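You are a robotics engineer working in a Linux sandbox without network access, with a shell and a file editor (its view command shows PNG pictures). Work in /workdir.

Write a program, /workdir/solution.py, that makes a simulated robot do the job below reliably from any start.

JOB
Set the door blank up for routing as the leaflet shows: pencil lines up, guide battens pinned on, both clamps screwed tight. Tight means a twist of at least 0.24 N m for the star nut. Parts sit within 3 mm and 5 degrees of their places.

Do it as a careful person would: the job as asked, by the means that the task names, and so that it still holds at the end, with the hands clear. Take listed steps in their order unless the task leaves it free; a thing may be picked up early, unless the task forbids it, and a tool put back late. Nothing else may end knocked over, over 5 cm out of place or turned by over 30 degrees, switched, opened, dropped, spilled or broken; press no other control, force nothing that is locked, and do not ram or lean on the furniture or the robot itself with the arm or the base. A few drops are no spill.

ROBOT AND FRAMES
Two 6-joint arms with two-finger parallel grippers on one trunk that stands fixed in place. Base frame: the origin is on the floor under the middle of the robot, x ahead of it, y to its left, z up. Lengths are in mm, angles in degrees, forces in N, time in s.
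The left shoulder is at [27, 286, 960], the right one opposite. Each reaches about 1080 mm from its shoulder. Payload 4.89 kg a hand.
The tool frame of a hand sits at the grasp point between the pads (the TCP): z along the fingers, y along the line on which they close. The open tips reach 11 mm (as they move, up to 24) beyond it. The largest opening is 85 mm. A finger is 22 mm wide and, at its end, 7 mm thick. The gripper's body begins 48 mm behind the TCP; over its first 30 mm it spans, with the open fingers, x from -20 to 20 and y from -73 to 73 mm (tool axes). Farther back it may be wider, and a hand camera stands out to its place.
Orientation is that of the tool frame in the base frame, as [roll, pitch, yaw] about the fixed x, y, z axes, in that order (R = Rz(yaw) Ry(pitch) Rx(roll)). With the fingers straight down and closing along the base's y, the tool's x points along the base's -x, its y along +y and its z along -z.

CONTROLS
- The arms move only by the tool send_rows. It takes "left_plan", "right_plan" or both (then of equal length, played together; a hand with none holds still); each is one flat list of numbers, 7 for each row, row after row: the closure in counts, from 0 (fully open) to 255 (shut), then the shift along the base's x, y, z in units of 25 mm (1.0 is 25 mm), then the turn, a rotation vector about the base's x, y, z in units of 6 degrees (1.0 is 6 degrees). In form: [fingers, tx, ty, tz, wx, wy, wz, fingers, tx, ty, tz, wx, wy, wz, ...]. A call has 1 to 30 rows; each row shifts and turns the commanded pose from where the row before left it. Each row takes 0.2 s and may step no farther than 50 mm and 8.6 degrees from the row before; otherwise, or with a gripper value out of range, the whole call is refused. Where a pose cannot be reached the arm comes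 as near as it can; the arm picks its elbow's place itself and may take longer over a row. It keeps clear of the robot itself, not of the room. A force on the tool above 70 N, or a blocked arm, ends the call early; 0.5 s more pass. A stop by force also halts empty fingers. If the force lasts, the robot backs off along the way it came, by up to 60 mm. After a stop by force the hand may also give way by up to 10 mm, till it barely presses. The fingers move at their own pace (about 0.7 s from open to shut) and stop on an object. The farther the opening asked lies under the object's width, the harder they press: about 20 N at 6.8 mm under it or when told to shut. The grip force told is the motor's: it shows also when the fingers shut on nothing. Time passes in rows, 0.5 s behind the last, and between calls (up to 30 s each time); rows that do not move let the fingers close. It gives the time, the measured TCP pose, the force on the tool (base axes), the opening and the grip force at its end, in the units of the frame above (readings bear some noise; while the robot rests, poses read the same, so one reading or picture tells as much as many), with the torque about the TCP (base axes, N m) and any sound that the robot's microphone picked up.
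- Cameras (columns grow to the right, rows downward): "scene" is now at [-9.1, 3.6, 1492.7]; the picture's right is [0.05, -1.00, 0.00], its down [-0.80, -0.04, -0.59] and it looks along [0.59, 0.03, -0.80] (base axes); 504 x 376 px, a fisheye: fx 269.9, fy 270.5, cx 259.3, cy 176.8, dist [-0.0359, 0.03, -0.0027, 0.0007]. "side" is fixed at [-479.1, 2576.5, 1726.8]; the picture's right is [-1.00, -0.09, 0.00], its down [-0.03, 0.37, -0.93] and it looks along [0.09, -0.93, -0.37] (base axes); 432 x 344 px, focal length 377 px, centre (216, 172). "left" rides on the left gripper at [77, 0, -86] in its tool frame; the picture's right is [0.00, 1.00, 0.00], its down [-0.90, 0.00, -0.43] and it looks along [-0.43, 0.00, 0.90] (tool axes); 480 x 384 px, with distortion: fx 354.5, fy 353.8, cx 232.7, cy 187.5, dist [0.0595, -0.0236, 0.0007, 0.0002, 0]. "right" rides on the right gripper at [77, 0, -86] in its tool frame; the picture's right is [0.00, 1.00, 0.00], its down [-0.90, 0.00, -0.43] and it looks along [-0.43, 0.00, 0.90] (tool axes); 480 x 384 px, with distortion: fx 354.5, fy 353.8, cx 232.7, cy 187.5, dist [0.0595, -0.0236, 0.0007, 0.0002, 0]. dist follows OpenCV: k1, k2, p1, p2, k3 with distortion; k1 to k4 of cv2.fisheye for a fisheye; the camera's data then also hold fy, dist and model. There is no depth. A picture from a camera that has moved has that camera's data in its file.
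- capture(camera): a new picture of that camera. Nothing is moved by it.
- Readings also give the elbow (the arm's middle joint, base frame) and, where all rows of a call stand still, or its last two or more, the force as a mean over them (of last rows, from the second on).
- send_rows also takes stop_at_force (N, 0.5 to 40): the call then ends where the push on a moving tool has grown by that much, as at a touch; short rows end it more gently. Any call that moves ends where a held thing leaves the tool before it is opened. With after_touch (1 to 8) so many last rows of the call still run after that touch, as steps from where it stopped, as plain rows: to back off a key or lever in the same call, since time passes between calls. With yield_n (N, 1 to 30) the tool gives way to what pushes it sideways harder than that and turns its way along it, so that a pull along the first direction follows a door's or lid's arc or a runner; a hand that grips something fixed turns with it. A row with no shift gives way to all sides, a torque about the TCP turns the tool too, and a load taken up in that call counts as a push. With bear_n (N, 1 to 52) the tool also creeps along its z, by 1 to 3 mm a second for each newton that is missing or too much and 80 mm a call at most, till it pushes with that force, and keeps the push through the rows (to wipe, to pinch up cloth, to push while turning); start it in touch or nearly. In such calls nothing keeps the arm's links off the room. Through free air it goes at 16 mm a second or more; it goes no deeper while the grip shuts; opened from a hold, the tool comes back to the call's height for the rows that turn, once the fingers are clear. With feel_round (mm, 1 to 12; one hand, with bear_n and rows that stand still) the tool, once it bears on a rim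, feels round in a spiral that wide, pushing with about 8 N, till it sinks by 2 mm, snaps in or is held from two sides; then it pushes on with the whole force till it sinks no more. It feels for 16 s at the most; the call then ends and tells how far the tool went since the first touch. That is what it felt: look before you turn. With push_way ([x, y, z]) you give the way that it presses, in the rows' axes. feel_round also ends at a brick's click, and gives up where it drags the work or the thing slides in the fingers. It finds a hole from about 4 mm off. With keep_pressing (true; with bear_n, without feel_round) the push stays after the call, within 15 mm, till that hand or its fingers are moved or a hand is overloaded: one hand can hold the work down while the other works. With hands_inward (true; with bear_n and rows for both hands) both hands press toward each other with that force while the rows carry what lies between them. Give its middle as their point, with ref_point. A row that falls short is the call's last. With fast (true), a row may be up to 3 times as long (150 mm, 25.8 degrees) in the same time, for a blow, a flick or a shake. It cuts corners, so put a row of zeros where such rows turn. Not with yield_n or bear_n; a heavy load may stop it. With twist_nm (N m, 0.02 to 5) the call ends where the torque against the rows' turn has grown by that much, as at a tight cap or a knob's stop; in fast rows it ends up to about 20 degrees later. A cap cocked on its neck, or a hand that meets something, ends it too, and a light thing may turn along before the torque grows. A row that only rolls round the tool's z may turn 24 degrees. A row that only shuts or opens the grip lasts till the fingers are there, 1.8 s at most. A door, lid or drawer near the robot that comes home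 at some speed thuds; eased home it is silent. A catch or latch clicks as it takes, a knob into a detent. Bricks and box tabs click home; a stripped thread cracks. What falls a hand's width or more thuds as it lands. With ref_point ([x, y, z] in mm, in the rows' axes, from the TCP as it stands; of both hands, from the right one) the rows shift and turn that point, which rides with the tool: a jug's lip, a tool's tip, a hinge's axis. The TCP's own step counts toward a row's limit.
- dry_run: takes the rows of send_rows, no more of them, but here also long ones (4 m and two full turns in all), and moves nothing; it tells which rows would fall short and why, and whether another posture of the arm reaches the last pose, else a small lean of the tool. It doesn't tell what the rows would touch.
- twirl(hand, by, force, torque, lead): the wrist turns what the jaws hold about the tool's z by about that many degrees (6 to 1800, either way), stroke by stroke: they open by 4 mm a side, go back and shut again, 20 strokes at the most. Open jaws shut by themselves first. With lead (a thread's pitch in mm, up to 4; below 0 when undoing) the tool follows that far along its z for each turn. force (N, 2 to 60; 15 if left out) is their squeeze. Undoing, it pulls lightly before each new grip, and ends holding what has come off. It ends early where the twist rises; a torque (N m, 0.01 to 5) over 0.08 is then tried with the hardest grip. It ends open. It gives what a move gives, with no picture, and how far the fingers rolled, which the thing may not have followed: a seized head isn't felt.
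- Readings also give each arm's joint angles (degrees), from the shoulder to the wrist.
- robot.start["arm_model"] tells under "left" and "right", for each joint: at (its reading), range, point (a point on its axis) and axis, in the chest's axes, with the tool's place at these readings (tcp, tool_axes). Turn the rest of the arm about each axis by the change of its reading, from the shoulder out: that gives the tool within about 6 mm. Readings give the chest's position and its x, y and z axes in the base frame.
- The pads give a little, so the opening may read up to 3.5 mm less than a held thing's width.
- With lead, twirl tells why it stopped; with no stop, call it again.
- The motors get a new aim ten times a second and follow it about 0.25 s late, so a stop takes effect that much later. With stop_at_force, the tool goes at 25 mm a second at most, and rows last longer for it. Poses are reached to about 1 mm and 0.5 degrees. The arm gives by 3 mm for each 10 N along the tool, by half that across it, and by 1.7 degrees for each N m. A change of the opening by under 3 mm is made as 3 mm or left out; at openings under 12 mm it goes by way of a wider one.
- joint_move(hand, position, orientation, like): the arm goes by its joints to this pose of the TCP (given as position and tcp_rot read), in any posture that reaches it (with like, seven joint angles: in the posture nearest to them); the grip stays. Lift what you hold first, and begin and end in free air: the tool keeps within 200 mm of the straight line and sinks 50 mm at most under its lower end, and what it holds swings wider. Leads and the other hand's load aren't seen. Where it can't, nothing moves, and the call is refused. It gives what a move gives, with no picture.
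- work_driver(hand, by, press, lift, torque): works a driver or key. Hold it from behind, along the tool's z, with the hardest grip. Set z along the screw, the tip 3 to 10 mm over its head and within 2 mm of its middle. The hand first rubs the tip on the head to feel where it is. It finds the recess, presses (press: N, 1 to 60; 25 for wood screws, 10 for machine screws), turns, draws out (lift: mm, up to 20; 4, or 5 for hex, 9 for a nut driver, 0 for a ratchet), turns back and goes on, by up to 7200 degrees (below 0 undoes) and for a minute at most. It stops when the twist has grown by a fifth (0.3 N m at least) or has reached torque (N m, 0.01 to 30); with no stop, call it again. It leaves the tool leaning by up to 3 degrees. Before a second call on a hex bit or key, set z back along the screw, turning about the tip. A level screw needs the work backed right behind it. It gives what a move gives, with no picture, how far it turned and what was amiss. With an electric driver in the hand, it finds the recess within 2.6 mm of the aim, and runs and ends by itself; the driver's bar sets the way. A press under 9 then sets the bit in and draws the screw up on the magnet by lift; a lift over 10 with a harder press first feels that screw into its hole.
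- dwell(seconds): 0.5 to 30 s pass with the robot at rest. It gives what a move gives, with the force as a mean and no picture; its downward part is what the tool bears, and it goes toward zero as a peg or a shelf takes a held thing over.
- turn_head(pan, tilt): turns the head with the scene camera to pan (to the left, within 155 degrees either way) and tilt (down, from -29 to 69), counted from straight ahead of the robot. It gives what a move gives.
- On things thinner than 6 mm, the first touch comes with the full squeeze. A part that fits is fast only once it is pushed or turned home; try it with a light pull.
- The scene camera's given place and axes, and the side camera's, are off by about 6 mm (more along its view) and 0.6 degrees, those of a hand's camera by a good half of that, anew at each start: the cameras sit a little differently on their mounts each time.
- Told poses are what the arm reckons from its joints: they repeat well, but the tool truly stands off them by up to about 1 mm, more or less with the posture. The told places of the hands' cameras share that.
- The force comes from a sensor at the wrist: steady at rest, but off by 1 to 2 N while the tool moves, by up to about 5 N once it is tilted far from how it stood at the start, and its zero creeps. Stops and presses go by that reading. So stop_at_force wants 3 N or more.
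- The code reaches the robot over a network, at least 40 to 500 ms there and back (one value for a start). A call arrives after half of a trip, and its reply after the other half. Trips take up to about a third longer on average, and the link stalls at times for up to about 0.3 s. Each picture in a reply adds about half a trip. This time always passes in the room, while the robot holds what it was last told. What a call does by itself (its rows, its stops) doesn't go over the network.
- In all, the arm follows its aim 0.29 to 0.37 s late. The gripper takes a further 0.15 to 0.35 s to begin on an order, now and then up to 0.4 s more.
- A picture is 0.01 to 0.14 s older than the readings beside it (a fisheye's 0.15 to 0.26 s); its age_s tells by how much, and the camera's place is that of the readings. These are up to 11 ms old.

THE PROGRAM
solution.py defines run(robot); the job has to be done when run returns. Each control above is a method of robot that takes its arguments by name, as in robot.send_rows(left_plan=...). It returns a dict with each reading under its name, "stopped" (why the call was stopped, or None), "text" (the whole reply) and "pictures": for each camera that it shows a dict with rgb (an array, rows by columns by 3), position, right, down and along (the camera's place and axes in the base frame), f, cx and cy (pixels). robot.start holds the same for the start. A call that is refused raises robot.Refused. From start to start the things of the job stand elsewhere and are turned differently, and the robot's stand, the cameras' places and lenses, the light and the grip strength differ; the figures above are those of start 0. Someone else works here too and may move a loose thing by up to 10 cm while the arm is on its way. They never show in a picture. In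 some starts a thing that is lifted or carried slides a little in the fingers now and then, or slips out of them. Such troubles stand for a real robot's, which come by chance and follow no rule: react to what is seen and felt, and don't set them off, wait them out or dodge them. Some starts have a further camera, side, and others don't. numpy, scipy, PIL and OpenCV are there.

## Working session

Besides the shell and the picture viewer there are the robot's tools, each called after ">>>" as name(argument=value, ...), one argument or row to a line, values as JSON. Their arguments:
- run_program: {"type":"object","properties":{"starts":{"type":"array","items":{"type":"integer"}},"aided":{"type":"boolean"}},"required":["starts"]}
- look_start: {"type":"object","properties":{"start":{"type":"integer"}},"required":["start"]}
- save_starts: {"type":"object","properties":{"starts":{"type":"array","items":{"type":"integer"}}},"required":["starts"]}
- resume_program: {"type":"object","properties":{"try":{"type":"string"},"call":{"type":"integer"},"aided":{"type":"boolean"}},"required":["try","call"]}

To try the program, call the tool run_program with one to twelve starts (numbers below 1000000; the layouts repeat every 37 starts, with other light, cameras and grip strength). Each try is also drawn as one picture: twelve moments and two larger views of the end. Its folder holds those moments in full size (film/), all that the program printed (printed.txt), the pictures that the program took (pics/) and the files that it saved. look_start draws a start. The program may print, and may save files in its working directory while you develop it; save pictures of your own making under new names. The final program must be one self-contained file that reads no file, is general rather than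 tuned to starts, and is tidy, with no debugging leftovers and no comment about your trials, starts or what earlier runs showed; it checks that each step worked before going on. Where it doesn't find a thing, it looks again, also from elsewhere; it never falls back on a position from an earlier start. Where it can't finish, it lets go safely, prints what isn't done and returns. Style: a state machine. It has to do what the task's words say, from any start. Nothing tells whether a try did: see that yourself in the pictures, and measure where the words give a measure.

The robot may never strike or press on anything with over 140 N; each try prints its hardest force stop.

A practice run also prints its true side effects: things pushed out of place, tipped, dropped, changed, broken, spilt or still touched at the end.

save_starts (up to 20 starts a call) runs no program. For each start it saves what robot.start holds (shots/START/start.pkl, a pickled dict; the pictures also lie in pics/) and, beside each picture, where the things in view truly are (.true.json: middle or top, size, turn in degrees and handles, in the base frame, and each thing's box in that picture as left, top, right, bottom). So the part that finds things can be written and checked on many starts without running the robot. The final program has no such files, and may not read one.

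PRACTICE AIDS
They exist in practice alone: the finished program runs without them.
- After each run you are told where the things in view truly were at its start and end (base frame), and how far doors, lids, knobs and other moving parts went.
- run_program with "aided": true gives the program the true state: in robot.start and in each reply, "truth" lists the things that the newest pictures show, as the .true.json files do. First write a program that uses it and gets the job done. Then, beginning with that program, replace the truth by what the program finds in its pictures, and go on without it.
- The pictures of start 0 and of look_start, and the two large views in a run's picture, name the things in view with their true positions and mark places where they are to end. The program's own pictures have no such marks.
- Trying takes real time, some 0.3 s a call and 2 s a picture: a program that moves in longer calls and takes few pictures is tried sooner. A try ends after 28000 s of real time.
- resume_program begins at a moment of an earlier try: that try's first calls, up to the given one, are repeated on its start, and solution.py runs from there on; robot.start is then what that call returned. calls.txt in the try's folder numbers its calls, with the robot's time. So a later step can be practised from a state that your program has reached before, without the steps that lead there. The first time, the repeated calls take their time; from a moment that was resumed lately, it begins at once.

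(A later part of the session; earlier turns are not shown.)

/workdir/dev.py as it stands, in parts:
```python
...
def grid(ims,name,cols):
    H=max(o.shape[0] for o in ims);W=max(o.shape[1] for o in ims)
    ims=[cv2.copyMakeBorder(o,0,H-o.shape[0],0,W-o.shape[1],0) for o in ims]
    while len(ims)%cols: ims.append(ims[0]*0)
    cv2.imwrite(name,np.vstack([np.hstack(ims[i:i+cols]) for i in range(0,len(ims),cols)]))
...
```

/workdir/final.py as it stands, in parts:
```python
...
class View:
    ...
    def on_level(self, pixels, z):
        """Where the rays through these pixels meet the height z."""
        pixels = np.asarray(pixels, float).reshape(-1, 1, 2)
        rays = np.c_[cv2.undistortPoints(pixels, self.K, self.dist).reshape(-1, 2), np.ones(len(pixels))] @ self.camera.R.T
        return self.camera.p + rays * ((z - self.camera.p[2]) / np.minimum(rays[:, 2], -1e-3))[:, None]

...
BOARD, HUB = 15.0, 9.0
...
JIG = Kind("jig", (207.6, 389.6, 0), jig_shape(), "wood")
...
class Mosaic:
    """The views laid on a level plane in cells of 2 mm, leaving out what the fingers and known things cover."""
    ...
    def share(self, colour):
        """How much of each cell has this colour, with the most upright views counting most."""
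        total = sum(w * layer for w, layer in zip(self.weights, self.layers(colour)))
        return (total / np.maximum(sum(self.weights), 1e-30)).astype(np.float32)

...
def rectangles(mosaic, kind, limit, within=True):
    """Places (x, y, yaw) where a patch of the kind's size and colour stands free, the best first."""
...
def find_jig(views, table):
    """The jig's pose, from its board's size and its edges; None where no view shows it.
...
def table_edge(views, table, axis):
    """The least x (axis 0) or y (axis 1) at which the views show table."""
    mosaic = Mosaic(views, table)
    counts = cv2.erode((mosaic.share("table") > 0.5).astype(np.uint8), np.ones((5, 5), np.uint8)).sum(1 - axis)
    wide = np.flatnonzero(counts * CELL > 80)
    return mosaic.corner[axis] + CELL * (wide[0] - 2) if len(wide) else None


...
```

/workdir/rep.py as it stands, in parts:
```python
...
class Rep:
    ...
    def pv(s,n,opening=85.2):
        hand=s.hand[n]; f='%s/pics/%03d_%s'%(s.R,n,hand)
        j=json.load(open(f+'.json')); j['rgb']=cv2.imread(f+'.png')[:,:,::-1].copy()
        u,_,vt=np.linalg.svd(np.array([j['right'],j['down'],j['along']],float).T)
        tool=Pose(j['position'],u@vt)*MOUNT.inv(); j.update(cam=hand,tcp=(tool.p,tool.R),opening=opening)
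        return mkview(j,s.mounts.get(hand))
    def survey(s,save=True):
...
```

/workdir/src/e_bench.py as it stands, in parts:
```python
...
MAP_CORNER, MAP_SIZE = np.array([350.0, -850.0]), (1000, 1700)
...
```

View /workdir/runs/044_start259/film.png

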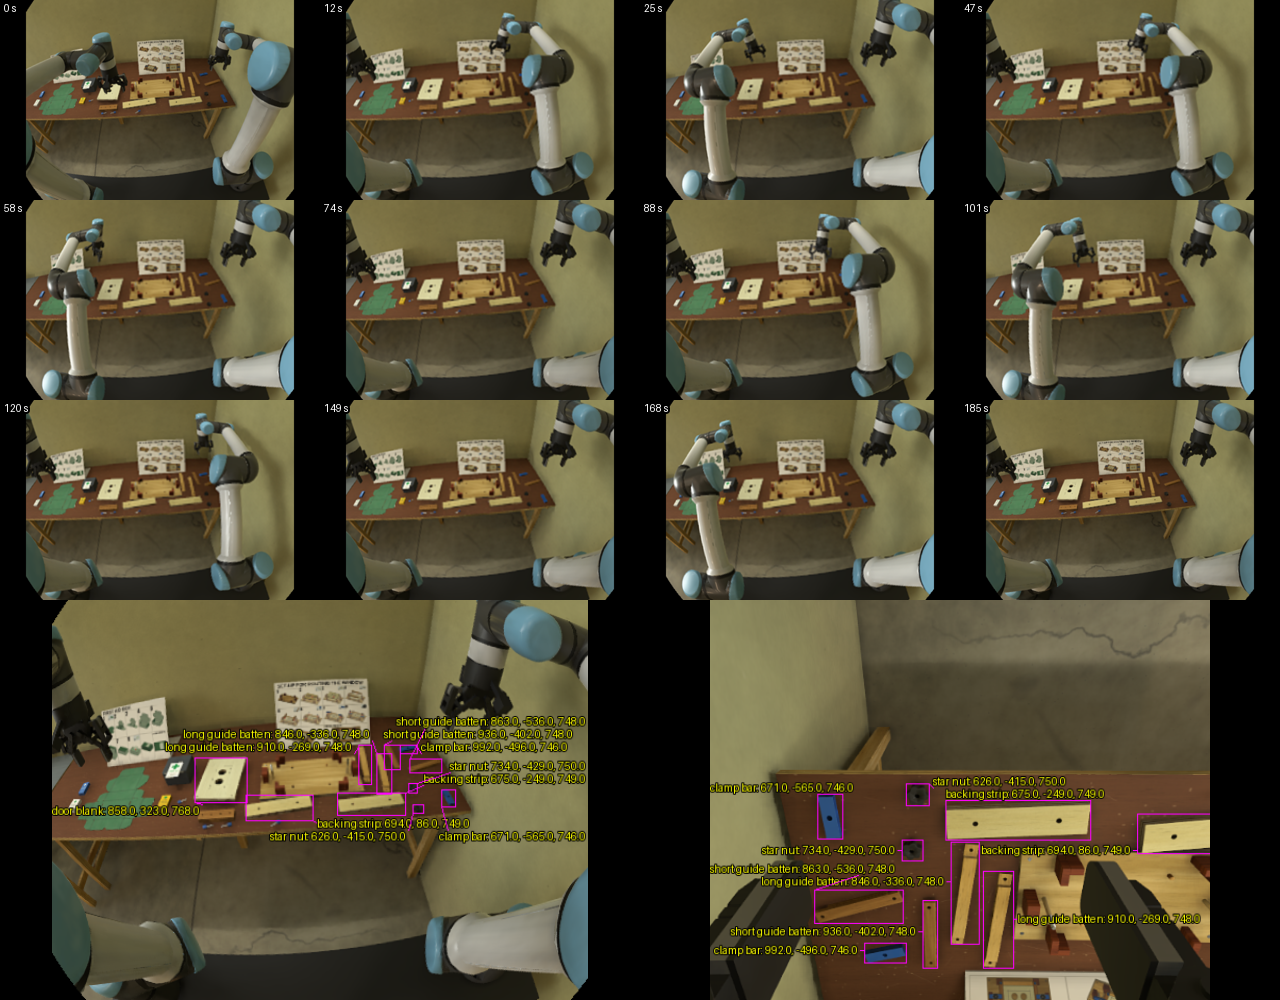

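```bash
cd /workdir && cat rep.py; grep -n "def find_jig" -A32 src/f_find.py; grep -n "def table_edge" -A32 src/*.py; diff src_bak_042/c_view.py src/c_view.py; diff src_bak_042/f_find.py src/f_find.py
```

```text
exec(open('dev.py').read())
import json,os
KNAME={p:n for n,p in KINDS.items()}; pk=lambda p:(p.p,p.R)
class Rep:
    def __init__(s,R):
        s.R=R; F=[os.path.basename(f)[:-4] for f in glob.glob(R+'/pics/*.png')]
        s.F=sorted((int(f.split('_')[0]),f.split('_')[1]) for f in F if int(f.split('_')[0])>0); s.hand=dict(s.F)
        s.call=dict(zip([n for n,_ in s.F],[int(l.split()[0]) for l in open(R+'/calls.txt') if 'capture' in l])); s.mounts={}
    def pv(s,n,opening=85.2):
        hand=s.hand[n]; f='%s/pics/%03d_%s'%(s.R,n,hand)
        j=json.load(open(f+'.json')); j['rgb']=cv2.imread(f+'.png')[:,:,::-1].copy()
        u,_,vt=np.linalg.svd(np.array([j['right'],j['down'],j['along']],float).T)
        tool=Pose(j['position'],u@vt)*MOUNT.inv(); j.update(cam=hand,tcp=(tool.p,tool.R),opening=opening)
        return mkview(j,s.mounts.get(hand))
    def survey(s,save=True):
        N=[n for n,_ in s.F]; views=[s.pv(n) for n in N[1:9]]
        b=Bench(740,-600); b.jig=find_jig(views,740); jigs={};mounts={}
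        for hand,extra in (('left',N[9:12]),('right',N[12:15])):
            mounts[hand],jigs[hand],sup=calibrate([v for v in views if v.hand==hand]+[s.pv(n) for n in extra],b.jig)
        b.jig,b.table=jigs['right'],np.mean([j.p[2] for j in jigs.values()])-BOARD
        wall,b.front=(table_edge(views,b.table,a) for a in (1,0)); b.wall=wall-15
        for kinds in (FLAT_KINDS,(PIN,)):
            find_things(views,b,kinds); map_clutter(views,b)
        s.mounts=mounts
        d=dict(table=b.table,wall=b.wall,front=b.front,jig=pk(b.jig),jigs={h:pk(p) for h,p in jigs.items()},mounts={h:pk(p) for h,p in mounts.items()},held=None,things=[(KNAME[t.kind],pk(t.pose),None) for t in b.things],kind=None)
        if save: open(s.R+"/snaps.pkl","wb").write(zlib.compress(pickle.dumps(({0:d},(b.clutter.astype(np.int16),b.backdrop)))))
        return b,views
    def load(s):
        d=pickle.loads(zlib.decompress(open(s.R+'/snaps.pkl','rb').read()))[0][0]; s.mounts={h:Pose(*p) for h,p in d['mounts'].items()}; s.d=d
        return load_bench(s.R,call=0)
    def sheet(s,ns,cols,f=1.0):
        ims=[]
        for n in ns:
            im=cv2.resize(s.pv(n).rgb.astype(np.uint8)[::-1,::-1,::-1].copy(),None,fx=f,fy=f,interpolation=cv2.INTER_AREA); cv2.putText(im,str(n),(5,20),0,0.6,(0,0,255),2); ims.append(im)
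        grid(ims,'v/a.png',cols)
210:def find_jig(views, table):
211-    """The jig's pose, from its board's size and its edges; None where no view shows it.
212-
213-    Each view judges a place by itself, as the cameras' mounts are not yet known well."""
214-    fit = lambda pose, some: fit_pose(JIG.shape, pose, some, (10, 10, 10, 0, 0, 3), reach=14.0)
215-    jigs = []
216-    for x, y, yaw in rectangles(Mosaic(views, table + BOARD), JIG, 9):
217-        starts = [flat(x, y, table + BOARD, wrap(yaw, 180)) * flat(*shift, 0)
218-                  for shift in ((0, 0), (0, 20), (0, -20), (16, 0), (-16, 0))]
219-        pose, _ = max((fit(start, views) for start in starts), key=lambda found: found[1])
220-        supports = [fit(pose, [view])[1] for view in nearest_views(views, pose.p)]
221-        jigs.append(Thing(JIG, pose, sum(supports) / max(2, len(supports))))
222-    return next((jig.pose for jig in ranked(jigs) if jig.support > 0.6), None)
223-
224-
225-def calibrate(views, jig):
226-    """The camera's true mount on the hand and the jig's pose, from views of the jig and of the hand's own pads."""
227-    spread, random, fits = np.array([3, 3, 3, 0.4, 0.4, 0.4, 6, 6, 6, 0, 0, 2]), np.random.default_rng(0), []
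228-    while len(fits) < 8 and all(support < 0.83 for support, _ in fits):
229-        x = random.normal(0, spread / 2) * bool(fits)
230-        for width, widths in passes(20.0) + passes(10.0) + passes(3.0):
231-            for view in views:
232-                view.remount(MOUNT.nudged(x))
233-            on_jig = [t for t in (Trace(v, JIG.shape, jig.nudged(x[6:]), reach=width) for v in views) if t.count]
234-            on_pads = [Trace(v, finger_shape(v.opening), v.tool, reach=1.5 * width, masked=False) for v in views[-2:]]
235-
236-            def shifts(values):
237-                mount, pose = MOUNT.nudged(values), jig.nudged(values[6:])
238-                return ([t.shift(pose, t.view.tool * mount) for t in on_jig]
239-                        + [t.shift(t.view.tool, t.view.tool * mount) for t in on_pads])
240-
241-            x, matched = settle_edges(on_jig + on_pads, shifts, x, spread, widths)
242-        fits.append((float(matched.mean()), x))
src/f_find.py:249:def table_edge(views, table, axis):
src/f_find.py-250-    """The least x (axis 0) or y (axis 1) at which the views show table."""
src/f_find.py-251-    mosaic = Mosaic(views, table)
src/f_find.py-252-    counts = cv2.erode((mosaic.share("table") > 0.5).astype(np.uint8), np.ones((5, 5), np.uint8)).sum(1 - axis)
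src/f_find.py-253-    wide = np.flatnonzero(counts * CELL > 80)
src/f_find.py-254-    return mosaic.corner[axis] + CELL * (wide[0] - 2) if len(wide) else None
src/f_find.py-255-
src/f_find.py-256-
src/f_find.py-257-def patches(mask, size):
src/f_find.py-258-    """The connected patches of a mask, leaving out whatever is narrower than so many cells."""
src/f_find.py-259-    count, labels = cv2.connectedComponents(cv2.morphologyEx(mask, cv2.MORPH_OPEN, np.ones((size, size), np.uint8)))
src/f_find.py-260-    return (labels == label for label in range(1, count))
src/f_find.py-261-
src/f_find.py-262-
src/f_find.py-263-def map_clutter(views, bench):
src/f_find.py-264-    """Heights for whatever else stands on the table: small things count as low, a wide board as leaning back.
src/f_find.py-265-
src/f_find.py-266-    Pictures printed on the board may have the table's colour, so the gaps in it are filled."""
src/f_find.py-267-    mosaic = Mosaic(views, bench.table, bench.models(), grow=4)
src/f_find.py-268-    bare = np.any([(layer < 0.5) & (w > 0) for layer, w in zip(mosaic.layers("any"), mosaic.weights)], 0)
src/f_find.py-269-    other = (mosaic.seen & ~bare).astype(np.uint8)
src/f_find.py-270-    first = np.maximum((np.array([bench.front + 8, bench.wall + 24]) - mosaic.corner) // CELL, 0).astype(int)
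src/f_find.py-271-    other[:first[0]] = other[:, :first[1]] = 0
src/f_find.py-272-    heights, board = np.zeros((2,) + other.shape, np.float32)
src/f_find.py-273-    for patch in patches(other, 5):
src/f_find.py-274-        heights[patch] = 85 if patch.sum() * CELL ** 2 > 5000 else 25
src/f_find.py-275-    for patch in patches(cv2.morphologyEx(other, cv2.MORPH_CLOSE, np.ones((4, 4), np.uint8)), 5):
src/f_find.py-276-        if patch.any(0).sum() * CELL > 250:
src/f_find.py-277-            cv2.fillConvexPoly(board, cv2.convexHull(np.argwhere(patch)[:, ::-1].astype(np.int32)), 1)
src/f_find.py-278-    to_map = np.c_[np.eye(2) * CELL, (mosaic.corner - MAP_CORNER)[::-1]]
src/f_find.py-279-    heights, board = (cv2.warpAffine(layer, to_map, MAP_SIZE[::-1], flags=cv2.INTER_NEAREST) for layer in (heights, board))
src/f_find.py-280-    bench.backdrop = np.maximum.accumulate(board, 0) > 0
src/f_find.py-281-    bench.clutter = np.where(bench.backdrop, np.minimum(2.4 * np.cumsum(bench.backdrop, 0), 280), heights).astype(np.float32)
41c41,42
<         wood = ((yellow - red > 0.2) & (yellow > -0.1) & (light > -0.1)) | ((light > 0.6) & ~blue)
---
>         lit, shaded = (yellow > -0.1) & (light > -0.1), (yellow > 0.2) & (light > -0.7)
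>         wood = ((yellow - red > 0.2) & (lit | shaded)) | ((light > 0.6) & ~blue)
```

```bash
cd /workdir && sed -n 1,110p src/c_view.py; sed -n 1,45p src/f_find.py; grep -n "def route" -B22 -A32 src/g_plan.py src/e_bench.py
```

```text
# ---------------------------------------------------------------- pictures and model fitting

class View:
    """A hand camera's picture, with the pose of the tool and the camera."""

    def __init__(self, picture, arm):
        self.rgb = picture["rgb"].astype(np.float32)
        self.height, self.width = self.rgb.shape[:2]
        self.K = np.array([[picture["f"], 0, picture["cx"]], [0, picture["fy"], picture["cy"]], [0, 0, 1.0]])
        self.dist = np.array(picture["dist"], float)
        self.tone = cv2.GaussianBlur(np.log(self.rgb + 20.0), (0, 0), 0.6)
        self.level = cv2.GaussianBlur(self.rgb, (0, 0), 0.6)
        u, _, vt = np.linalg.svd(np.array([picture["right"], picture["down"], picture["along"]], float).T)
        self.tool = Pose(arm.pose.p, u @ vt @ MOUNT.R.T)
        self.hand, self.opening = arm.hand, arm.opening
        self.remount(arm.mount)

    def remount(self, mount):
        self.camera = self.tool * mount
        pieces = [self.tool(piece * [1, side, 1]) for side in (-1, 1) for piece in finger_pieces(self.opening)]
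        self.hidden = self.silhouette(pieces, 3)

    def silhouette(self, hulls, grow):
        """The pixels that these convex solids cover, widened by so many."""
        mask = np.zeros((self.height, self.width), np.uint8)
        for hull in hulls:
            cv2.fillConvexPoly(mask, cv2.convexHull(self.project(hull).round().astype(np.int32)), 1)
        return cv2.dilate(mask, np.ones((2 * grow + 1,) * 2, np.uint8)) > 0

    @cached_property
    def colours(self):
        """Masks of the table and of the parts' colours, told from the table's own hue and brightness."""
        logs = np.log(cv2.GaussianBlur(self.rgb, (0, 0), 1.0) + 6.0)
        tones = np.dstack([logs[..., 0] - logs[..., 1], logs[..., 1] - logs[..., 2], logs[..., 1]])
        brown = (tones[..., 0] > tones[..., 1]) & (tones[..., 0] > 0.2) & ~self.hidden
        table = np.median(tones[brown], 0) if brown.mean() > 0.05 else (0.5, 0.3, np.median(tones[..., 2]) - 0.9)
        red, yellow, light = np.moveaxis(tones - table, 2, 0)
        blue = red + yellow + tones[..., 0] + tones[..., 1] < -1.12
        lit, shaded = (yellow > -0.1) & (light > -0.1), (yellow > 0.2) & (light > -0.7)
        wood = ((yellow - red > 0.2) & (lit | shaded)) | ((light > 0.6) & ~blue)
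        dark = (red < -0.18) & ((yellow < -0.08) | (light < -0.5)) & ~blue & (light < 0.45)
        return {"table": (np.abs(red) < 0.2) & (np.abs(yellow) < 0.2) & (light < 0.6),
                "wood": wood, "blue": blue, "dark": dark, "any": wood | blue | dark}

    def project(self, points, camera=None):
        q, k = (camera or self.camera).local(points), self.dist
        x, y = q[..., 0] / np.maximum(q[..., 2], 1.0), q[..., 1] / np.maximum(q[..., 2], 1.0)
        r2 = np.minimum(x * x + y * y, 1.2)
        gain = 1 + r2 * (k[0] + r2 * (k[1] + r2 * k[4]))
        a = x * gain + 2 * k[2] * x * y + k[3] * (r2 + 2 * np.minimum(x * x, 1.2))
        b = y * gain + 2 * k[3] * x * y + k[2] * (r2 + 2 * np.minimum(y * y, 1.2))
        return np.clip(np.stack([a * self.K[0, 0] + self.K[0, 2], b * self.K[1, 1] + self.K[1, 2]], -1), -3e3, 3e3)

    def on_level(self, pixels, z):
        """Where the rays through these pixels meet the height z."""
        pixels = np.asarray(pixels, float).reshape(-1, 1, 2)
        rays = np.c_[cv2.undistortPoints(pixels, self.K, self.dist).reshape(-1, 2), np.ones(len(pixels))] @ self.camera.R.T
        return self.camera.p + rays * ((z - self.camera.p[2]) / np.minimum(rays[:, 2], -1e-3))[:, None]

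    def inside(self, pixels, margin=2):
        u, v = pixels[..., 0], pixels[..., 1]
        return (u > margin) & (v > margin) & (u < self.width - 1 - margin) & (v < self.height - 1 - margin)

    def shows(self, pixels, margin=2):
        ok = self.inside(pixels, margin)
        at = np.where(ok[..., None], pixels, 0).round().astype(int)
        return ok & ~self.hidden[at[..., 1], at[..., 0]]


def sample(image, pixels):
    grid = np.asarray(pixels, np.float32).reshape(len(pixels), -1, 2)
    values = cv2.remap(image, grid[..., 0], grid[..., 1], cv2.INTER_LINEAR, borderMode=cv2.BORDER_REPLICATE)
    return values.reshape(pixels.shape[:-1] + image.shape[2:])


class Shape:
    """A model: solid boxes and upright rods, and the edges that pictures show of it."""

    def __init__(self):
        self.boxes, self.rods, self.flanks = [], [], []
        self.points, self.tangents = np.zeros((0, 3)), np.zeros((0, 3))

    def add_edge(self, points, tangents):
        self.points = np.vstack([self.points, points])
        self.tangents = np.vstack([self.tangents, np.broadcast_to(tangents, points.shape)])

    def line(self, a, b, spacing=3.0):
        a, b = np.array(a, float), np.array(b, float)
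        count = max(3, int(norm(b - a) / spacing))
        self.add_edge(a + np.linspace(0, 1, count + 2)[1:-1, None] * (b - a), unit(b - a))

    def outline(self, corners, z, spacing=3.0):
        for a, b in zip(corners, corners[1:] + corners[:1]):
            self.line((*a, z), (*b, z), spacing)

    def ring(self, x, y, z, radius, count=16):
        t = np.arange(count) * 2 * np.pi / count
        points = np.c_[x + radius * np.cos(t), y + radius * np.sin(t), np.full(count, z)]
        self.add_edge(points, unit(np.roll(points, -1, 0) - np.roll(points, 1, 0)))

    def prism(self, corners, height, spacing=3.0):
        self.outline(corners, height, spacing)
        self.outline(corners, 0, 2 * spacing)
        for corner in corners:
            self.line((*corner, 0), (*corner, height), spacing)

    def solid(self, xs, ys, zs):
        self.boxes.append(np.sort([xs, ys, zs], axis=1).astype(float).T)


# ---------------------------------------------------------------- finding things

CELL = 2.0
FLAT_KINDS = (DOOR, STRIP, LONG, SHORT, BLOCK, BAR, NUT)
SHANK = np.array([(0, 0, z) for z in range(-21, -2, 2)], float)
ON_TABLE = (6, 6, 0.3, 0, 0, 5)
PIN_AT_REST = (3, 3, 0.3, 0, 0, 8)


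def hulls_of(models):
    return [pose(hull) for shape, pose in models for hull in shape.hulls()]


class Mosaic:
    """The views laid on a level plane in cells of 2 mm, leaving out what the fingers and known things cover."""

    def __init__(self, views, z, known=(), grow=1):
        rim = np.vstack([v.on_level([(0, 0), (v.width, 0), (0, v.height), (v.width, v.height)], z) for v in views])
        self.corner = np.maximum(rim[:, :2].min(0), (480, -800)) // CELL * CELL
        far = np.maximum(np.minimum(rim[:, :2].max(0), (1250, 800)), self.corner + 20)
        x, y = np.meshgrid(*(np.arange(a, b, CELL) for a, b in zip(self.corner, far)), indexing="ij")
        points, hulls = np.dstack([x, y, np.full_like(x, z)]), hulls_of(known)
        self.views, self.points, self.pixels, self.weights = views, points, [], []
        for view in views:
            pixels = view.project(points)
            free = sample((~(view.hidden | view.silhouette(hulls, grow))).astype(np.float32), pixels) > 0.9
            self.pixels.append(pixels)
            self.weights.append((free & view.inside(pixels)) * unit(view.camera.p - points)[..., 2] ** 16)
        self.seen = sum(self.weights) > 0

    def layers(self, colour):
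        return [sample(v.colours[colour].astype(np.float32), pixels) for v, pixels in zip(self.views, self.pixels)]

    def share(self, colour):
        """How much of each cell has this colour, with the most upright views counting most."""
        total = sum(w * layer for w, layer in zip(self.weights, self.layers(colour)))
        return (total / np.maximum(sum(self.weights), 1e-30)).astype(np.float32)

    def place(self, cell):
        return self.corner + CELL * np.asarray(cell, float)


def rectangles(mosaic, kind, limit, within=True):
src/e_bench.py-112-        return 0
src/e_bench.py-113-
src/e_bench.py-114-    def passable(self, hand, way, skin):
src/e_bench.py-115-        """Whether the hand and its load, given as points in the tool's frame, go freely along the waypoints."""
src/e_bench.py-116-        for start, goal in zip(way, way[1:]):
src/e_bench.py-117-            upright = norm(goal.p[:2] - start.p[:2]) < 0.5 and np.abs(goal.R - start.R).max() < 0.01
src/e_bench.py-118-            if not all(self.reaches(hand, tool, -1.0) and (upright or self.gap(tool(skin), 8) > 8)
src/e_bench.py-119-                       for tool in sweep(hand, start, goal, 15.0)):
src/e_bench.py-120-                return False
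src/e_bench.py-121-        return True
src/e_bench.py-122-
src/e_bench.py-123-    def exits(self, hand, end, height, skin):
src/e_bench.py-124-        """Free ways from a pose up to a height over the table and aside, each with how far aside it leads."""
src/e_bench.py-125-        top = end.raised(max(0.0, self.bench.table + height - end(skin)[:, 2].min()))
src/e_bench.py-126-        rise = next((p for p in (top, end.raised((top.p[2] - end.p[2]) / 2)) if posture(hand, p)[0] > 0), end)
src/e_bench.py-127-        home = unit((SHOULDERS[hand] - end.p) * [1, 1, 0])
src/e_bench.py-128-        pulls = [(0, 0, 0), (0, 50, 0), (-70, 0, 0), (-60, 50, 0), (0, 120, 0), 130 * home, (-140, 120, 0), 240 * home]
src/e_bench.py-129-        for pull in np.array(pulls):
src/e_bench.py-130-            way = [end, rise, drawn_in(hand, top.moved(pull))]
src/e_bench.py-131-            if self.passable(hand, way, skin):
src/e_bench.py-132-                yield norm(pull), way
src/e_bench.py-133-
src/e_bench.py:134:    def route(self, hand, start, goal, skin):
src/e_bench.py-135-        """Waypoints of a free way: straight, else over the things between, else round by the table's front."""
src/e_bench.py-136-        if self.passable(hand, [start, goal], skin):
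src/e_bench.py-137-            return [start, goal]
src/e_bench.py-138-        for count, height in itertools.product((1, 3, 8), (35, 60, 90, 125, 170, 230)):
src/e_bench.py-139-            pairs = itertools.product(*(itertools.islice(self.exits(hand, end, height, skin), count) for end in (start, goal)))
src/e_bench.py-140-            for (_, out), (_, back) in sorted(pairs, key=lambda pair: pair[0][0] + pair[1][0]):
src/e_bench.py-141-                if self.passable(hand, [out[-1], back[-1]], skin):
src/e_bench.py-142-                    return without_repeats(out + back[::-1])
src/e_bench.py-143-        return None
src/e_bench.py-144-
src/e_bench.py-145-    def low_rows(self, hand, way, skin):
src/e_bench.py-146-        """Rows along the way, lowered to pass just over what stands under them, so that a load has not far to fall."""
src/e_bench.py-147-        rows = way[:1] + rows_along(hand, way, 32.0)
src/e_bench.py-148-        heights, loads = np.array([tool.p[2] for tool in rows]), np.array([tool(skin) for tool in rows])
src/e_bench.py-149-        along = np.r_[0, norm(np.diff(loads[..., :2], axis=0)).max(1).clip(0, 30).cumsum()]
src/e_bench.py-150-        spare = np.minimum([self.gap(load, 8) - 12 for load in loads], loads[..., 2].min(1) - self.bench.table - 36).clip(0)
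src/e_bench.py-151-        spare[[0, -1]] = 0
src/e_bench.py-152-        needed = (heights - spare - (np.abs(along[:, None] - along) - 30).clip(0)).max(1)
src/e_bench.py-153-        low = without_repeats([tool.at_height(z) for tool, z in zip(rows, np.minimum(heights, needed))])
src/e_bench.py-154-        return (low if self.passable(hand, low, skin) else rows)[1:]
src/e_bench.py-155-
src/e_bench.py-156-
src/e_bench.py-157-def drawn_in(hand, tool):
src/e_bench.py-158-    """The pose, moved toward the shoulder as far as it takes to be within easy reach."""
src/e_bench.py-159-    inward = unit((SHOULDERS[hand] - tool.p) * [1, 1, 0])
src/e_bench.py-160-    for _ in range(20):
src/e_bench.py-161-        if posture(hand, tool)[0] > 8:
src/e_bench.py-162-            break
src/e_bench.py-163-        tool = tool.moved(8 * inward)
src/e_bench.py-164-    return tool
src/e_bench.py-165-
src/e_bench.py-166-
```

```bash
cd /workdir && cat > t90.py <<'EOF'
exec(open('rep.py').read())
import sys
def dbg(R,first=1):
    r=Rep(R); N=[n for n,_ in r.F]; views=[r.pv(n) for n in N[first:first+8]]
    m=Mosaic(views,740+BOARD); rs=rectangles(m,JIG,9)
    print(R,[tuple(np.round(x)) for x in rs], find_jig(views,740))
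    return (np.dstack([m.share('wood')]*2+[m.share('table')*0.6+m.share('wood')*0.4])*255).astype(np.uint8)[::-1,::-1],r,N
ims=[]
for R in ('runs/044_start259','runs/035_start221'):
    im,r,N=dbg(R); ims.append(cv2.resize(im,(800,385)))
    ims.append(np.hstack([cv2.resize(r.pv(n).rgb.astype(np.uint8)[::-1,::-1,::-1].copy(),(400,385)) for n in (N[3],N[7])]))
grid(ims,'v/a.png',2)
EOF
python3 t90.py
```

```text
runs/044_start259 [(np.float64(810.0), np.float64(323.0), np.float64(87.0)), (np.float64(1229.0), np.float64(-462.0), np.float64(154.0))] None
runs/035_start221 [(np.float64(1029.0), np.float64(-698.0), np.float64(89.0)), (np.float64(1231.0), np.float64(-24.0), np.float64(94.0)), (np.float64(790.0), np.float64(-693.0), np.float64(92.0)), (np.float64(1221.0), np.float64(103.0), np.float64(96.0)), (np.float64(784.0), np.float64(-58.0), np.float64(113.0)), (np.float64(802.0), np.float64(249.0), np.float64(104.0))] None
```

```bash
cd /workdir && cat > t91.py <<'EOF'
exec(open('rep.py').read())
r=Rep('runs/044_start251'); b,views=r.survey()
print(b.wall,b.front,b.table,b.jig,len(b.things))
N=[n for n,_ in r.F]
for n in (N[0],N[-1]): print(r.pv(n).tool)
print('edge',table_edge([r.pv(N[0])],740,1))
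m=Mosaic(views,b.table)
im=(np.dstack([m.share('table')]*3)*255).astype(np.uint8)[::-1,::-1]
cl=cv2.applyColorMap((b.clutter.clip(0,255)).astype(np.uint8),cv2.COLORMAP_JET)[::-1,::-1]
ims=[cv2.resize(im,(800,385)),cv2.resize(cl,(800,385))]
ims.append(np.hstack([cv2.resize(r.pv(n).rgb.astype(np.uint8)[::-1,::-1,::-1].copy(),(400,385)) for n in (N[1],N[2])]))
ims.append(np.hstack([cv2.resize(r.pv(n).rgb.astype(np.uint8)[::-1,::-1,::-1].copy(),(400,385)) for n in (N[3],N[4])]))
grid(ims,'v/b.png',2)
print(m.corner,m.points.shape,MAP_CORNER,MAP_SIZE)
EOF
python3 t91.py; sed -n 60,112p src/e_bench.py
```

```text
-215.0 594.0 740.3294966198382 (840.0, -40.0, 755.9; yaw -0.10, lean 0.00) 9
(757.2, -303.9, 1046.5; yaw -179.99, lean 142.97)
(823.1, -77.5, 966.7; yaw -105.16, lean 169.93)
edge None
[ 544. -800.] (353, 800, 3) [ 350. -850.] (1000, 1700)
        parts = [t for t in self.things if t.kind.proper in (later if t.seat else ORDER)
                 and (np.abs(place.local(t.pose(t.kind.skin))[:, :2]) < np.abs(kind.skin[:, :2]).max(0) + 2).all(1).any()]
        return sorted(parts, key=lambda t: -t.pose(t.kind.skin)[:, 2].mean() - ORDER.index(t.kind.proper) - 7 * (t.kind is SHORT))


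def map_cells(points):
    return np.clip((points[..., :2] - MAP_CORNER).round().astype(int), 0, np.array(MAP_SIZE) - 1)


class Relief:
    """The bench as a map of heights in 1 mm cells, widened by each of the margins; tells what a hand would meet.

    The widest margin is the one for travelling; it is wider still round the leaflet, which topples easily."""

    def __init__(self, bench):
        self.bench = bench
        heights = bench.clutter.copy()
        hulls = [pose(hull) for shape, pose in bench.models() for hull in shape.hulls()] if bench.jig else []
        for hull in sorted(hulls, key=lambda h: h[:, 2].max()):
            cells = cv2.convexHull(((hull[:, :2] - MAP_CORNER)[:, ::-1] * 16).round().astype(np.int32))
            cv2.fillConvexPoly(heights, cells, float(hull[:, 2].max() - bench.table), shift=4)
        heights = np.maximum(heights, bench.clutter)
        self.layers = {}
        for margin in range(1, MARGINS[0] + 1):
            heights = cv2.dilate(heights, cv2.getStructuringElement(cv2.MORPH_CROSS if margin % 2 else cv2.MORPH_RECT, (3, 3)))
            if margin in MARGINS:
                self.layers[margin] = heights
        berth = cv2.dilate(bench.clutter * bench.backdrop, np.ones((2 * LEAFLET_BERTH + 1,) * 2, np.uint8))
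        self.layers[MARGINS[0]] = np.maximum(heights, berth)

    def gaps(self, points, margin):
        """The heights of the points over whatever stands within the margin of them."""
        cells = map_cells(points)
        return points[:, 2] - self.layers[margin][cells[:, 0], cells[:, 1]] - self.bench.table

    def gap(self, points, margin):
        return -np.inf if points[:, 1].min() < self.bench.wall + margin + 4 else self.gaps(points, margin).min()

    def reaches(self, hand, tool, spare=2.0):
        """Whether the arm gets there with its links clear of the wall and the bench."""
        reach, roll, joints = posture(hand, tool)
        if reach < spare or abs(roll) > ROLL_LIMIT or joints[:, 1].min() < self.bench.wall + LINK_RADIUS + spare - 2:
            return False
        around = np.array([(0, 0, -1), (0.7, 0, -0.7), (-0.7, 0, -0.7), (0, 0.7, -0.7), (0, -0.7, -0.7)]) * (LINK_RADIUS - 12)
        return self.gap((joints[:, None] + around).reshape(-1, 3), 4) > 3 + min(spare, 2)

    def room(self, tool, opening):
        """The widest margin that the hand keeps from everything round it, or 0."""
        fingers, body = (tool(points) for points in hand_skin(round(opening)))
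        for margin in MARGINS:
            if self.gap(fingers, margin) > 0.4 and self.gap(body, max(margin, 2)) > 3:
                return margin
        return 0
```

View /workdir/v/a.png

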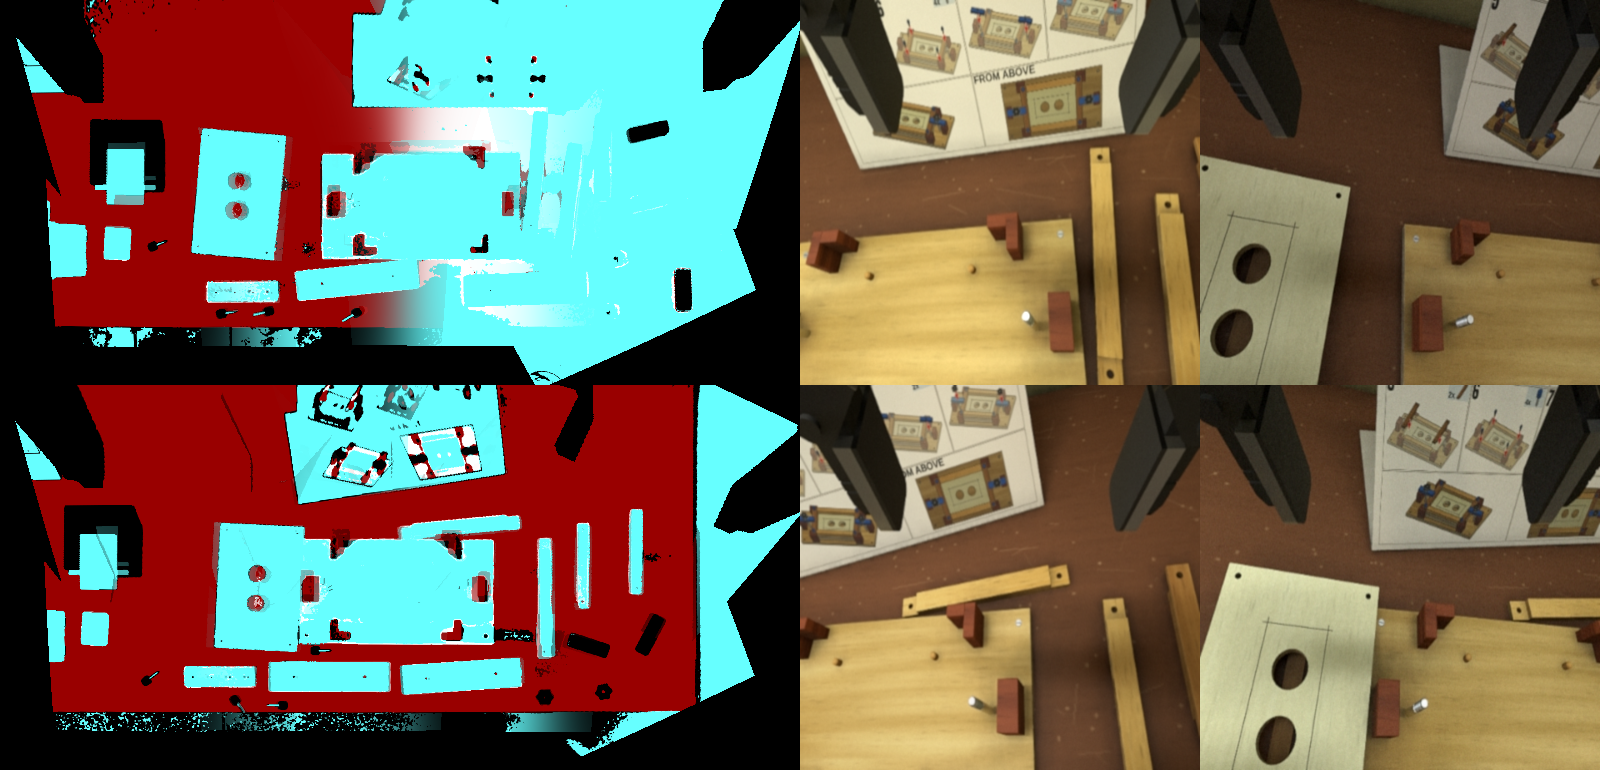

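View /workdir/v/b.png

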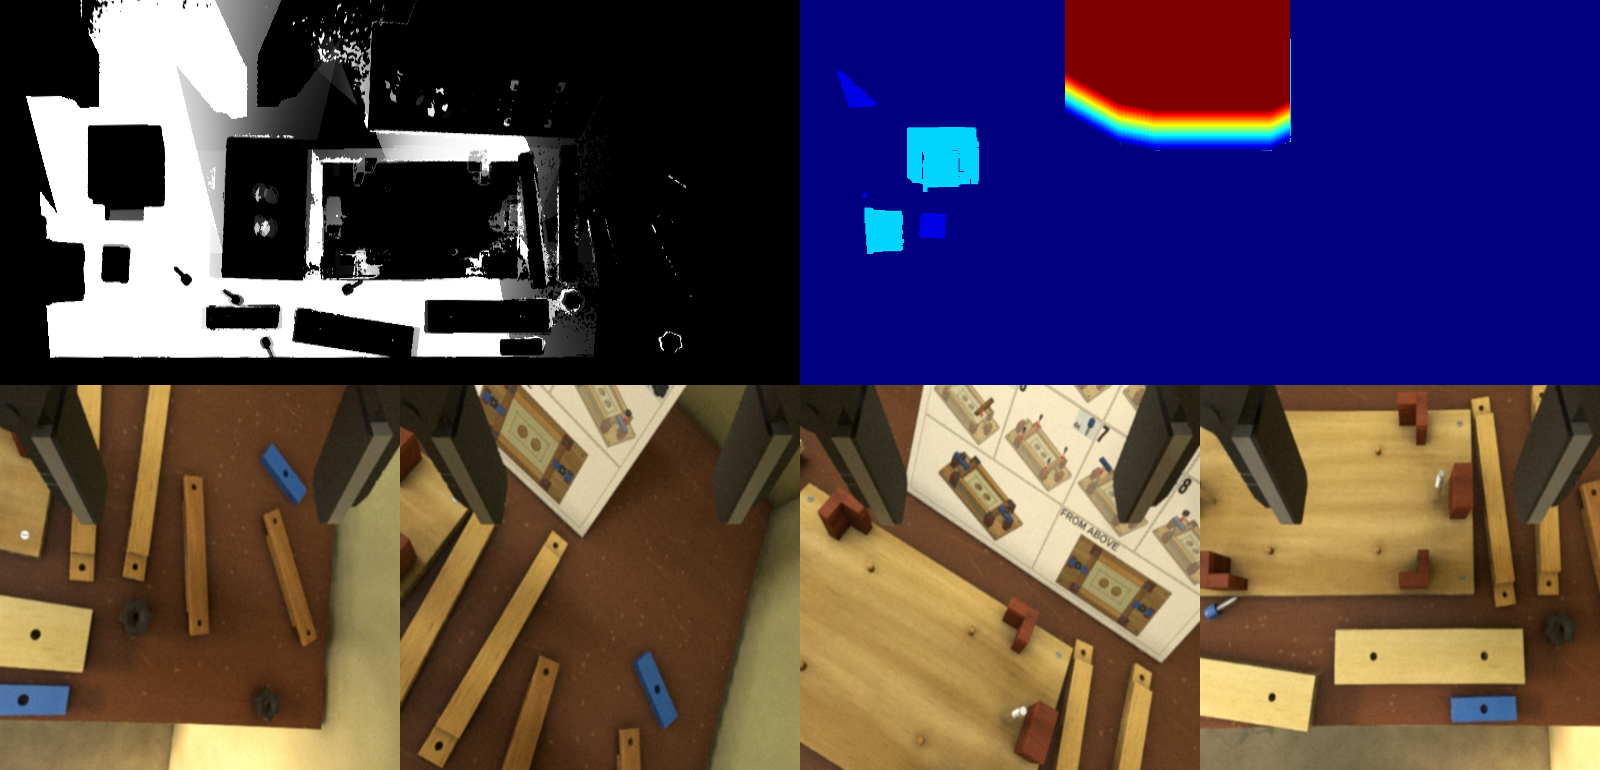

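```bash
cd /workdir && cat > t92.py <<'EOF'
exec(open('rep.py').read())
runs=sorted(sum([glob.glob('runs/%s_start2*'%k) for k in ('033','035','038','042','044')],[]))
rows=[]
H={}
for R in runs:
    r=Rep(R); N=[n for n,_ in r.F]
    for hand,ns in (('right',N[0:5]),('left',N[5:9])):
        out=[]
        for n in ns:
            v=r.pv(n)
            logs=np.log(cv2.GaussianBlur(v.rgb,(0,0),1.0)+6.0)
            t=np.dstack([logs[...,0]-logs[...,1],logs[...,1]-logs[...,2],logs[...,1]])
            u,w=np.meshgrid(np.arange(0,480,3),np.arange(0,384,3))
            P=v.on_level(np.c_[u.ravel(),w.ravel()],740); tt=t[w.ravel(),u.ravel()]; hid=v.hidden[w.ravel(),u.ravel()]
            ok=~hid&(P[:,0]>605)&(P[:,0]<980)&(P[:,1]>-520)&(P[:,1]<540)&~((abs(P[:,0]-840)<130)&(abs(P[:,1]+10)<250))
            a=tt[ok]; d=a[:,0]-a[:,1]; a=a[(a[:,0]>0.15)]; d=a[:,0]-a[:,1]
            a=a[d>np.percentile(d,70)-0.12]
            brown=((t[...,0]>t[...,1])&(t[...,0]>0.2)&~v.hidden).mean()
            out.append((*np.median(a,0),brown))
        out=np.array(out); rows.append((np.median(out[:,0]-out[:,1]),R[-3:],hand,out))
rows.sort(key=lambda x:x[0])
for d,R,hand,o in rows[:22]+rows[22:-4:10]+rows[-4:]:
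    print(R,hand[0],'%.2f'%d,' | '.join('%.2f %.2f %.1f b%.2f'%tuple(x) for x in o))
EOF
time python3 t92.py; grep -n "View(" src/*.py dev.py; sed -n 1,51p src/b_arm.py; grep -n "def mkview" -A10 dev.py
```

```text
251 r -0.06 0.46 0.54 4.1 b0.01 | 0.44 0.51 4.1 b0.04 | 0.43 0.50 4.0 b0.02 | 0.43 0.48 4.2 b0.04 | 0.43 0.45 4.2 b0.12
259 r -0.06 0.37 0.43 4.1 b0.00 | 0.37 0.43 4.1 b0.01 | 0.38 0.44 4.0 b0.00 | 0.38 0.46 4.1 b0.02 | 0.36 0.41 4.3 b0.02
235 r -0.03 0.41 0.44 4.0 b0.04 | 0.41 0.45 4.2 b0.04 | 0.40 0.44 4.2 b0.05 | 0.39 0.40 4.3 b0.14 | 0.39 0.40 4.3 b0.21
241 r -0.02 0.43 0.49 3.8 b0.02 | 0.41 0.43 4.2 b0.09 | 0.42 0.45 4.0 b0.07 | 0.41 0.41 4.2 b0.09 | 0.41 0.42 4.1 b0.16
243 l -0.01 0.35 0.36 4.3 b0.15 | 0.33 0.32 4.3 b0.14 | 0.35 0.36 4.3 b0.04 | 0.34 0.34 4.3 b0.11
221 r -0.00 0.39 0.39 4.1 b0.16 | 0.38 0.36 4.3 b0.28 | 0.39 0.39 4.1 b0.21 | 0.40 0.40 4.0 b0.20 | 0.41 0.42 4.1 b0.18
221 l 0.00 0.37 0.37 4.1 b0.28 | 0.36 0.36 4.2 b0.17 | 0.37 0.37 4.2 b0.07 | 0.35 0.35 4.1 b0.14
251 l 0.00 0.45 0.46 4.1 b0.29 | 0.43 0.41 4.0 b0.18 | 0.43 0.45 3.9 b0.04 | 0.46 0.46 3.8 b0.16
252 r 0.00 0.36 0.38 4.0 b0.07 | 0.35 0.34 4.1 b0.19 | 0.34 0.33 4.1 b0.14 | 0.36 0.38 3.9 b0.14 | 0.35 0.34 4.2 b0.17
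235 l 0.01 0.36 0.35 4.3 b0.29 | 0.36 0.34 4.3 b0.19 | 0.36 0.35 4.3 b0.09 | 0.36 0.35 4.3 b0.15
219 r 0.01 0.40 0.41 4.0 b0.09 | 0.38 0.36 4.0 b0.23 | 0.38 0.37 4.0 b0.17 | 0.39 0.39 3.8 b0.17 | 0.39 0.38 4.0 b0.19
243 r 0.01 0.40 0.41 4.1 b0.14 | 0.39 0.37 4.2 b0.25 | 0.38 0.36 4.2 b0.20 | 0.39 0.38 4.1 b0.21 | 0.40 0.40 4.2 b0.18
220 l 0.01 0.35 0.33 4.2 b0.35 | 0.34 0.32 4.3 b0.29 | 0.34 0.32 4.2 b0.11 | 0.34 0.32 4.2 b0.19
241 l 0.02 0.39 0.37 4.2 b0.48 | 0.38 0.35 4.0 b0.27 | 0.39 0.39 3.9 b0.11 | 0.39 0.38 4.0 b0.27
211 r 0.02 0.39 0.39 4.0 b0.18 | 0.38 0.35 4.0 b0.28 | 0.37 0.35 4.0 b0.24 | 0.38 0.37 3.9 b0.20 | 0.39 0.36 4.2 b0.18
244 r 0.02 0.35 0.33 4.0 b0.18 | 0.36 0.33 4.0 b0.24 | 0.35 0.33 4.1 b0.16 | 0.37 0.36 3.9 b0.12 | 0.37 0.37 4.1 b0.18
202 r 0.02 0.34 0.32 4.6 b0.26 | 0.32 0.29 4.8 b0.38 | 0.32 0.29 4.7 b0.33 | 0.33 0.31 4.3 b0.21 | 0.33 0.31 4.5 b0.22
255 l 0.02 0.39 0.38 4.3 b0.42 | 0.37 0.34 4.4 b0.34 | 0.38 0.36 4.2 b0.18 | 0.38 0.36 4.4 b0.31
247 r 0.02 0.40 0.41 3.9 b0.13 | 0.40 0.37 4.1 b0.26 | 0.39 0.37 4.2 b0.20 | 0.41 0.39 3.8 b0.14 | 0.41 0.39 4.1 b0.21
222 r 0.02 0.41 0.39 4.2 b0.24 | 0.41 0.39 4.1 b0.27 | 0.39 0.36 4.1 b0.23 | 0.40 0.39 3.9 b0.21 | 0.42 0.40 4.2 b0.19
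212 r 0.02 0.38 0.39 4.2 b0.14 | 0.35 0.31 4.4 b0.35 | 0.34 0.30 4.4 b0.33 | 0.36 0.34 4.0 b0.24 | 0.36 0.33 4.2 b0.21
216 l 0.02 0.33 0.30 4.4 b0.46 | 0.31 0.27 4.4 b0.31 | 0.33 0.31 4.5 b0.15 | 0.33 0.31 4.3 b0.30
259 l 0.03 0.39 0.36 4.0 b0.40 | 0.37 0.32 3.9 b0.34 | 0.39 0.38 3.9 b0.23 | 0.39 0.36 3.9 b0.25
216 r 0.03 0.37 0.34 4.3 b0.28 | 0.38 0.34 4.4 b0.31 | 0.37 0.34 4.3 b0.28 | 0.39 0.37 4.2 b0.21 | 0.39 0.37 4.3 b0.24
210 l 0.04 0.35 0.31 4.4 b0.45 | 0.33 0.28 4.3 b0.37 | 0.35 0.32 4.2 b0.18 | 0.35 0.31 4.4 b0.32
242 l 0.05 0.35 0.31 4.5 b0.47 | 0.34 0.30 4.5 b0.41 | 0.36 0.32 4.3 b0.26 | 0.35 0.31 4.5 b0.36
253 r 0.05 0.35 0.30 4.6 b0.40 | 0.36 0.30 4.6 b0.38 | 0.35 0.30 4.6 b0.47 | 0.37 0.33 4.3 b0.27 | 0.37 0.34 4.7 b0.30
258 r 0.06 0.44 0.39 4.1 b0.38 | 0.40 0.33 4.5 b0.43 | 0.40 0.34 4.6 b0.55 | 0.42 0.36 4.2 b0.38 | 0.42 0.37 4.6 b0.32
249 l 0.07 0.37 0.30 4.0 b0.45 | 0.36 0.28 4.0 b0.43 | 0.38 0.31 4.0 b0.20 | 0.37 0.31 4.0 b0.29
247 l 0.08 0.42 0.34 4.2 b0.46 | 0.41 0.31 4.2 b0.46 | 0.44 0.36 4.1 b0.23 | 0.43 0.36 4.1 b0.34
240 l 0.09 0.39 0.30 4.2 b0.50 | 0.38 0.27 4.2 b0.49 | 0.39 0.30 4.1 b0.33 | 0.39 0.30 4.0 b0.36
223 r 0.12 0.37 0.24 4.4 b0.44 | 0.37 0.25 4.4 b0.49 | 0.37 0.24 4.3 b0.55 | 0.37 0.26 4.2 b0.25 | 0.38 0.29 4.2 b0.32
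257 r 0.13 0.41 0.29 4.3 b0.50 | 0.40 0.25 4.5 b0.51 | 0.39 0.25 4.4 b0.57 | 0.40 0.27 4.2 b0.33 | 0.41 0.29 4.3 b0.33
213 l 0.14 0.37 0.23 4.2 b0.49 | 0.36 0.21 4.3 b0.48 | 0.38 0.26 3.9 b0.24 | 0.38 0.25 4.3 b0.37
237 l 0.14 0.38 0.24 4.3 b0.48 | 0.37 0.22 4.3 b0.54 | 0.40 0.26 4.2 b0.25 | 0.39 0.26 4.3 b0.32
207 l 0.17 0.34 0.17 4.3 b0.51 | 0.33 0.14 4.2 b0.47 | 0.34 0.17 4.1 b0.24 | 0.35 0.19 4.2 b0.40
src/b_arm.py:51:        return View(self.robot.capture(camera=self.hand)["pictures"][self.hand], self)
src/x_exp.py:10:    r=self.robot.capture(camera=self.hand); p=dict(r['pictures'][self.hand]); v=View(p,self)
dev.py:7:    v=View(p,FakeArm(p,mount or (Pose(*p['mount']) if 'mount' in p else None))); v.truth=p.get('truth'); return v


def rows_along(hand, way, step):
    return [tool for start, goal in zip(way, way[1:]) for tool in sweep(hand, start, goal, step)]


def without_repeats(way):
    return way[:1] + [b for a, b in zip(way, way[1:]) if norm(b.p - a.p) > 0.01 or np.abs(b.R - a.R).max() > 1e-4]


class Arm:
    """One arm with its latest readings; turns waypoints into rows."""

    def __init__(self, robot, hand):
        self.robot, self.hand = robot, hand
        self.reply = robot.start
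        self.asked = self.opening
        self.mount = MOUNT

    @property
    def pose(self):
        angles = self.reply[self.hand + "_tcp_rot"]
        return Pose(self.reply[self.hand + "_position"], Rotation.from_euler("xyz", angles, degrees=True).as_matrix())

    @property
    def opening(self):
        return self.reply[self.hand + "_gripper_width"]

    def send(self, poses, **options):
        """Plays one row for each pose; tells whether all of them ran and took the arm there."""
        counts = float(np.clip((85.0 - self.asked) * 3.0, 0, 255))
        last = self.pose
        for first in range(0, len(poses), 30):
            plan = []
            for pose in poses[first:first + 30]:
                plan += [counts, *(pose.p - last.p) / 25.0, *to_rotvec(pose.R @ last.R.T) / 6.0]
                last = pose
            self.reply = self.robot.send_rows(**{self.hand + "_plan": [float(v) for v in plan]}, **options)
            if self.reply["stopped"] or norm(self.pose.p - last.p) > 6 or norm(to_rotvec(self.pose.R @ last.R.T)) > 4:
                return False
        return True

    def go(self, *waypoints, step=40.0, **options):
        return self.send(rows_along(self.hand, (self.pose,) + waypoints, step) + [waypoints[-1]], **options)

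    def grip(self, opening):
        self.asked = opening
        self.send([self.pose] * 2)

    def look(self):
        return View(self.robot.capture(camera=self.hand)["pictures"][self.hand], self)
6:def mkview(p,mount=None):
7-    v=View(p,FakeArm(p,mount or (Pose(*p['mount']) if 'mount' in p else None))); v.truth=p.get('truth'); return v
8-def overlay(v,items,f=3,others=(),mask=False):
9-    im=cv2.resize(v.rgb.astype(np.uint8)[:,:,::-1],None,fx=f,fy=f,interpolation=cv2.INTER_CUBIC)
10-    if mask:
11-        cs,_=cv2.findContours(cv2.resize(v.hidden.astype(np.uint8),None,fx=f,fy=f,interpolation=0),0,2); cv2.drawContours(im,cs,-1,(255,0,255),1)
12-    for sh,pose in items:
13-        t=Trace(v,sh,pose,others)
14-        for u in t.pixels: cv2.circle(im,tuple(((u+.5)*f-.5).round().astype(int)),1,(0,255,0),-1)
15-    return im[::-1,::-1].copy()
16-def grid(ims,name,cols):
real	0m9.046s
user	0m8.423s
sys	0m0.509s
```

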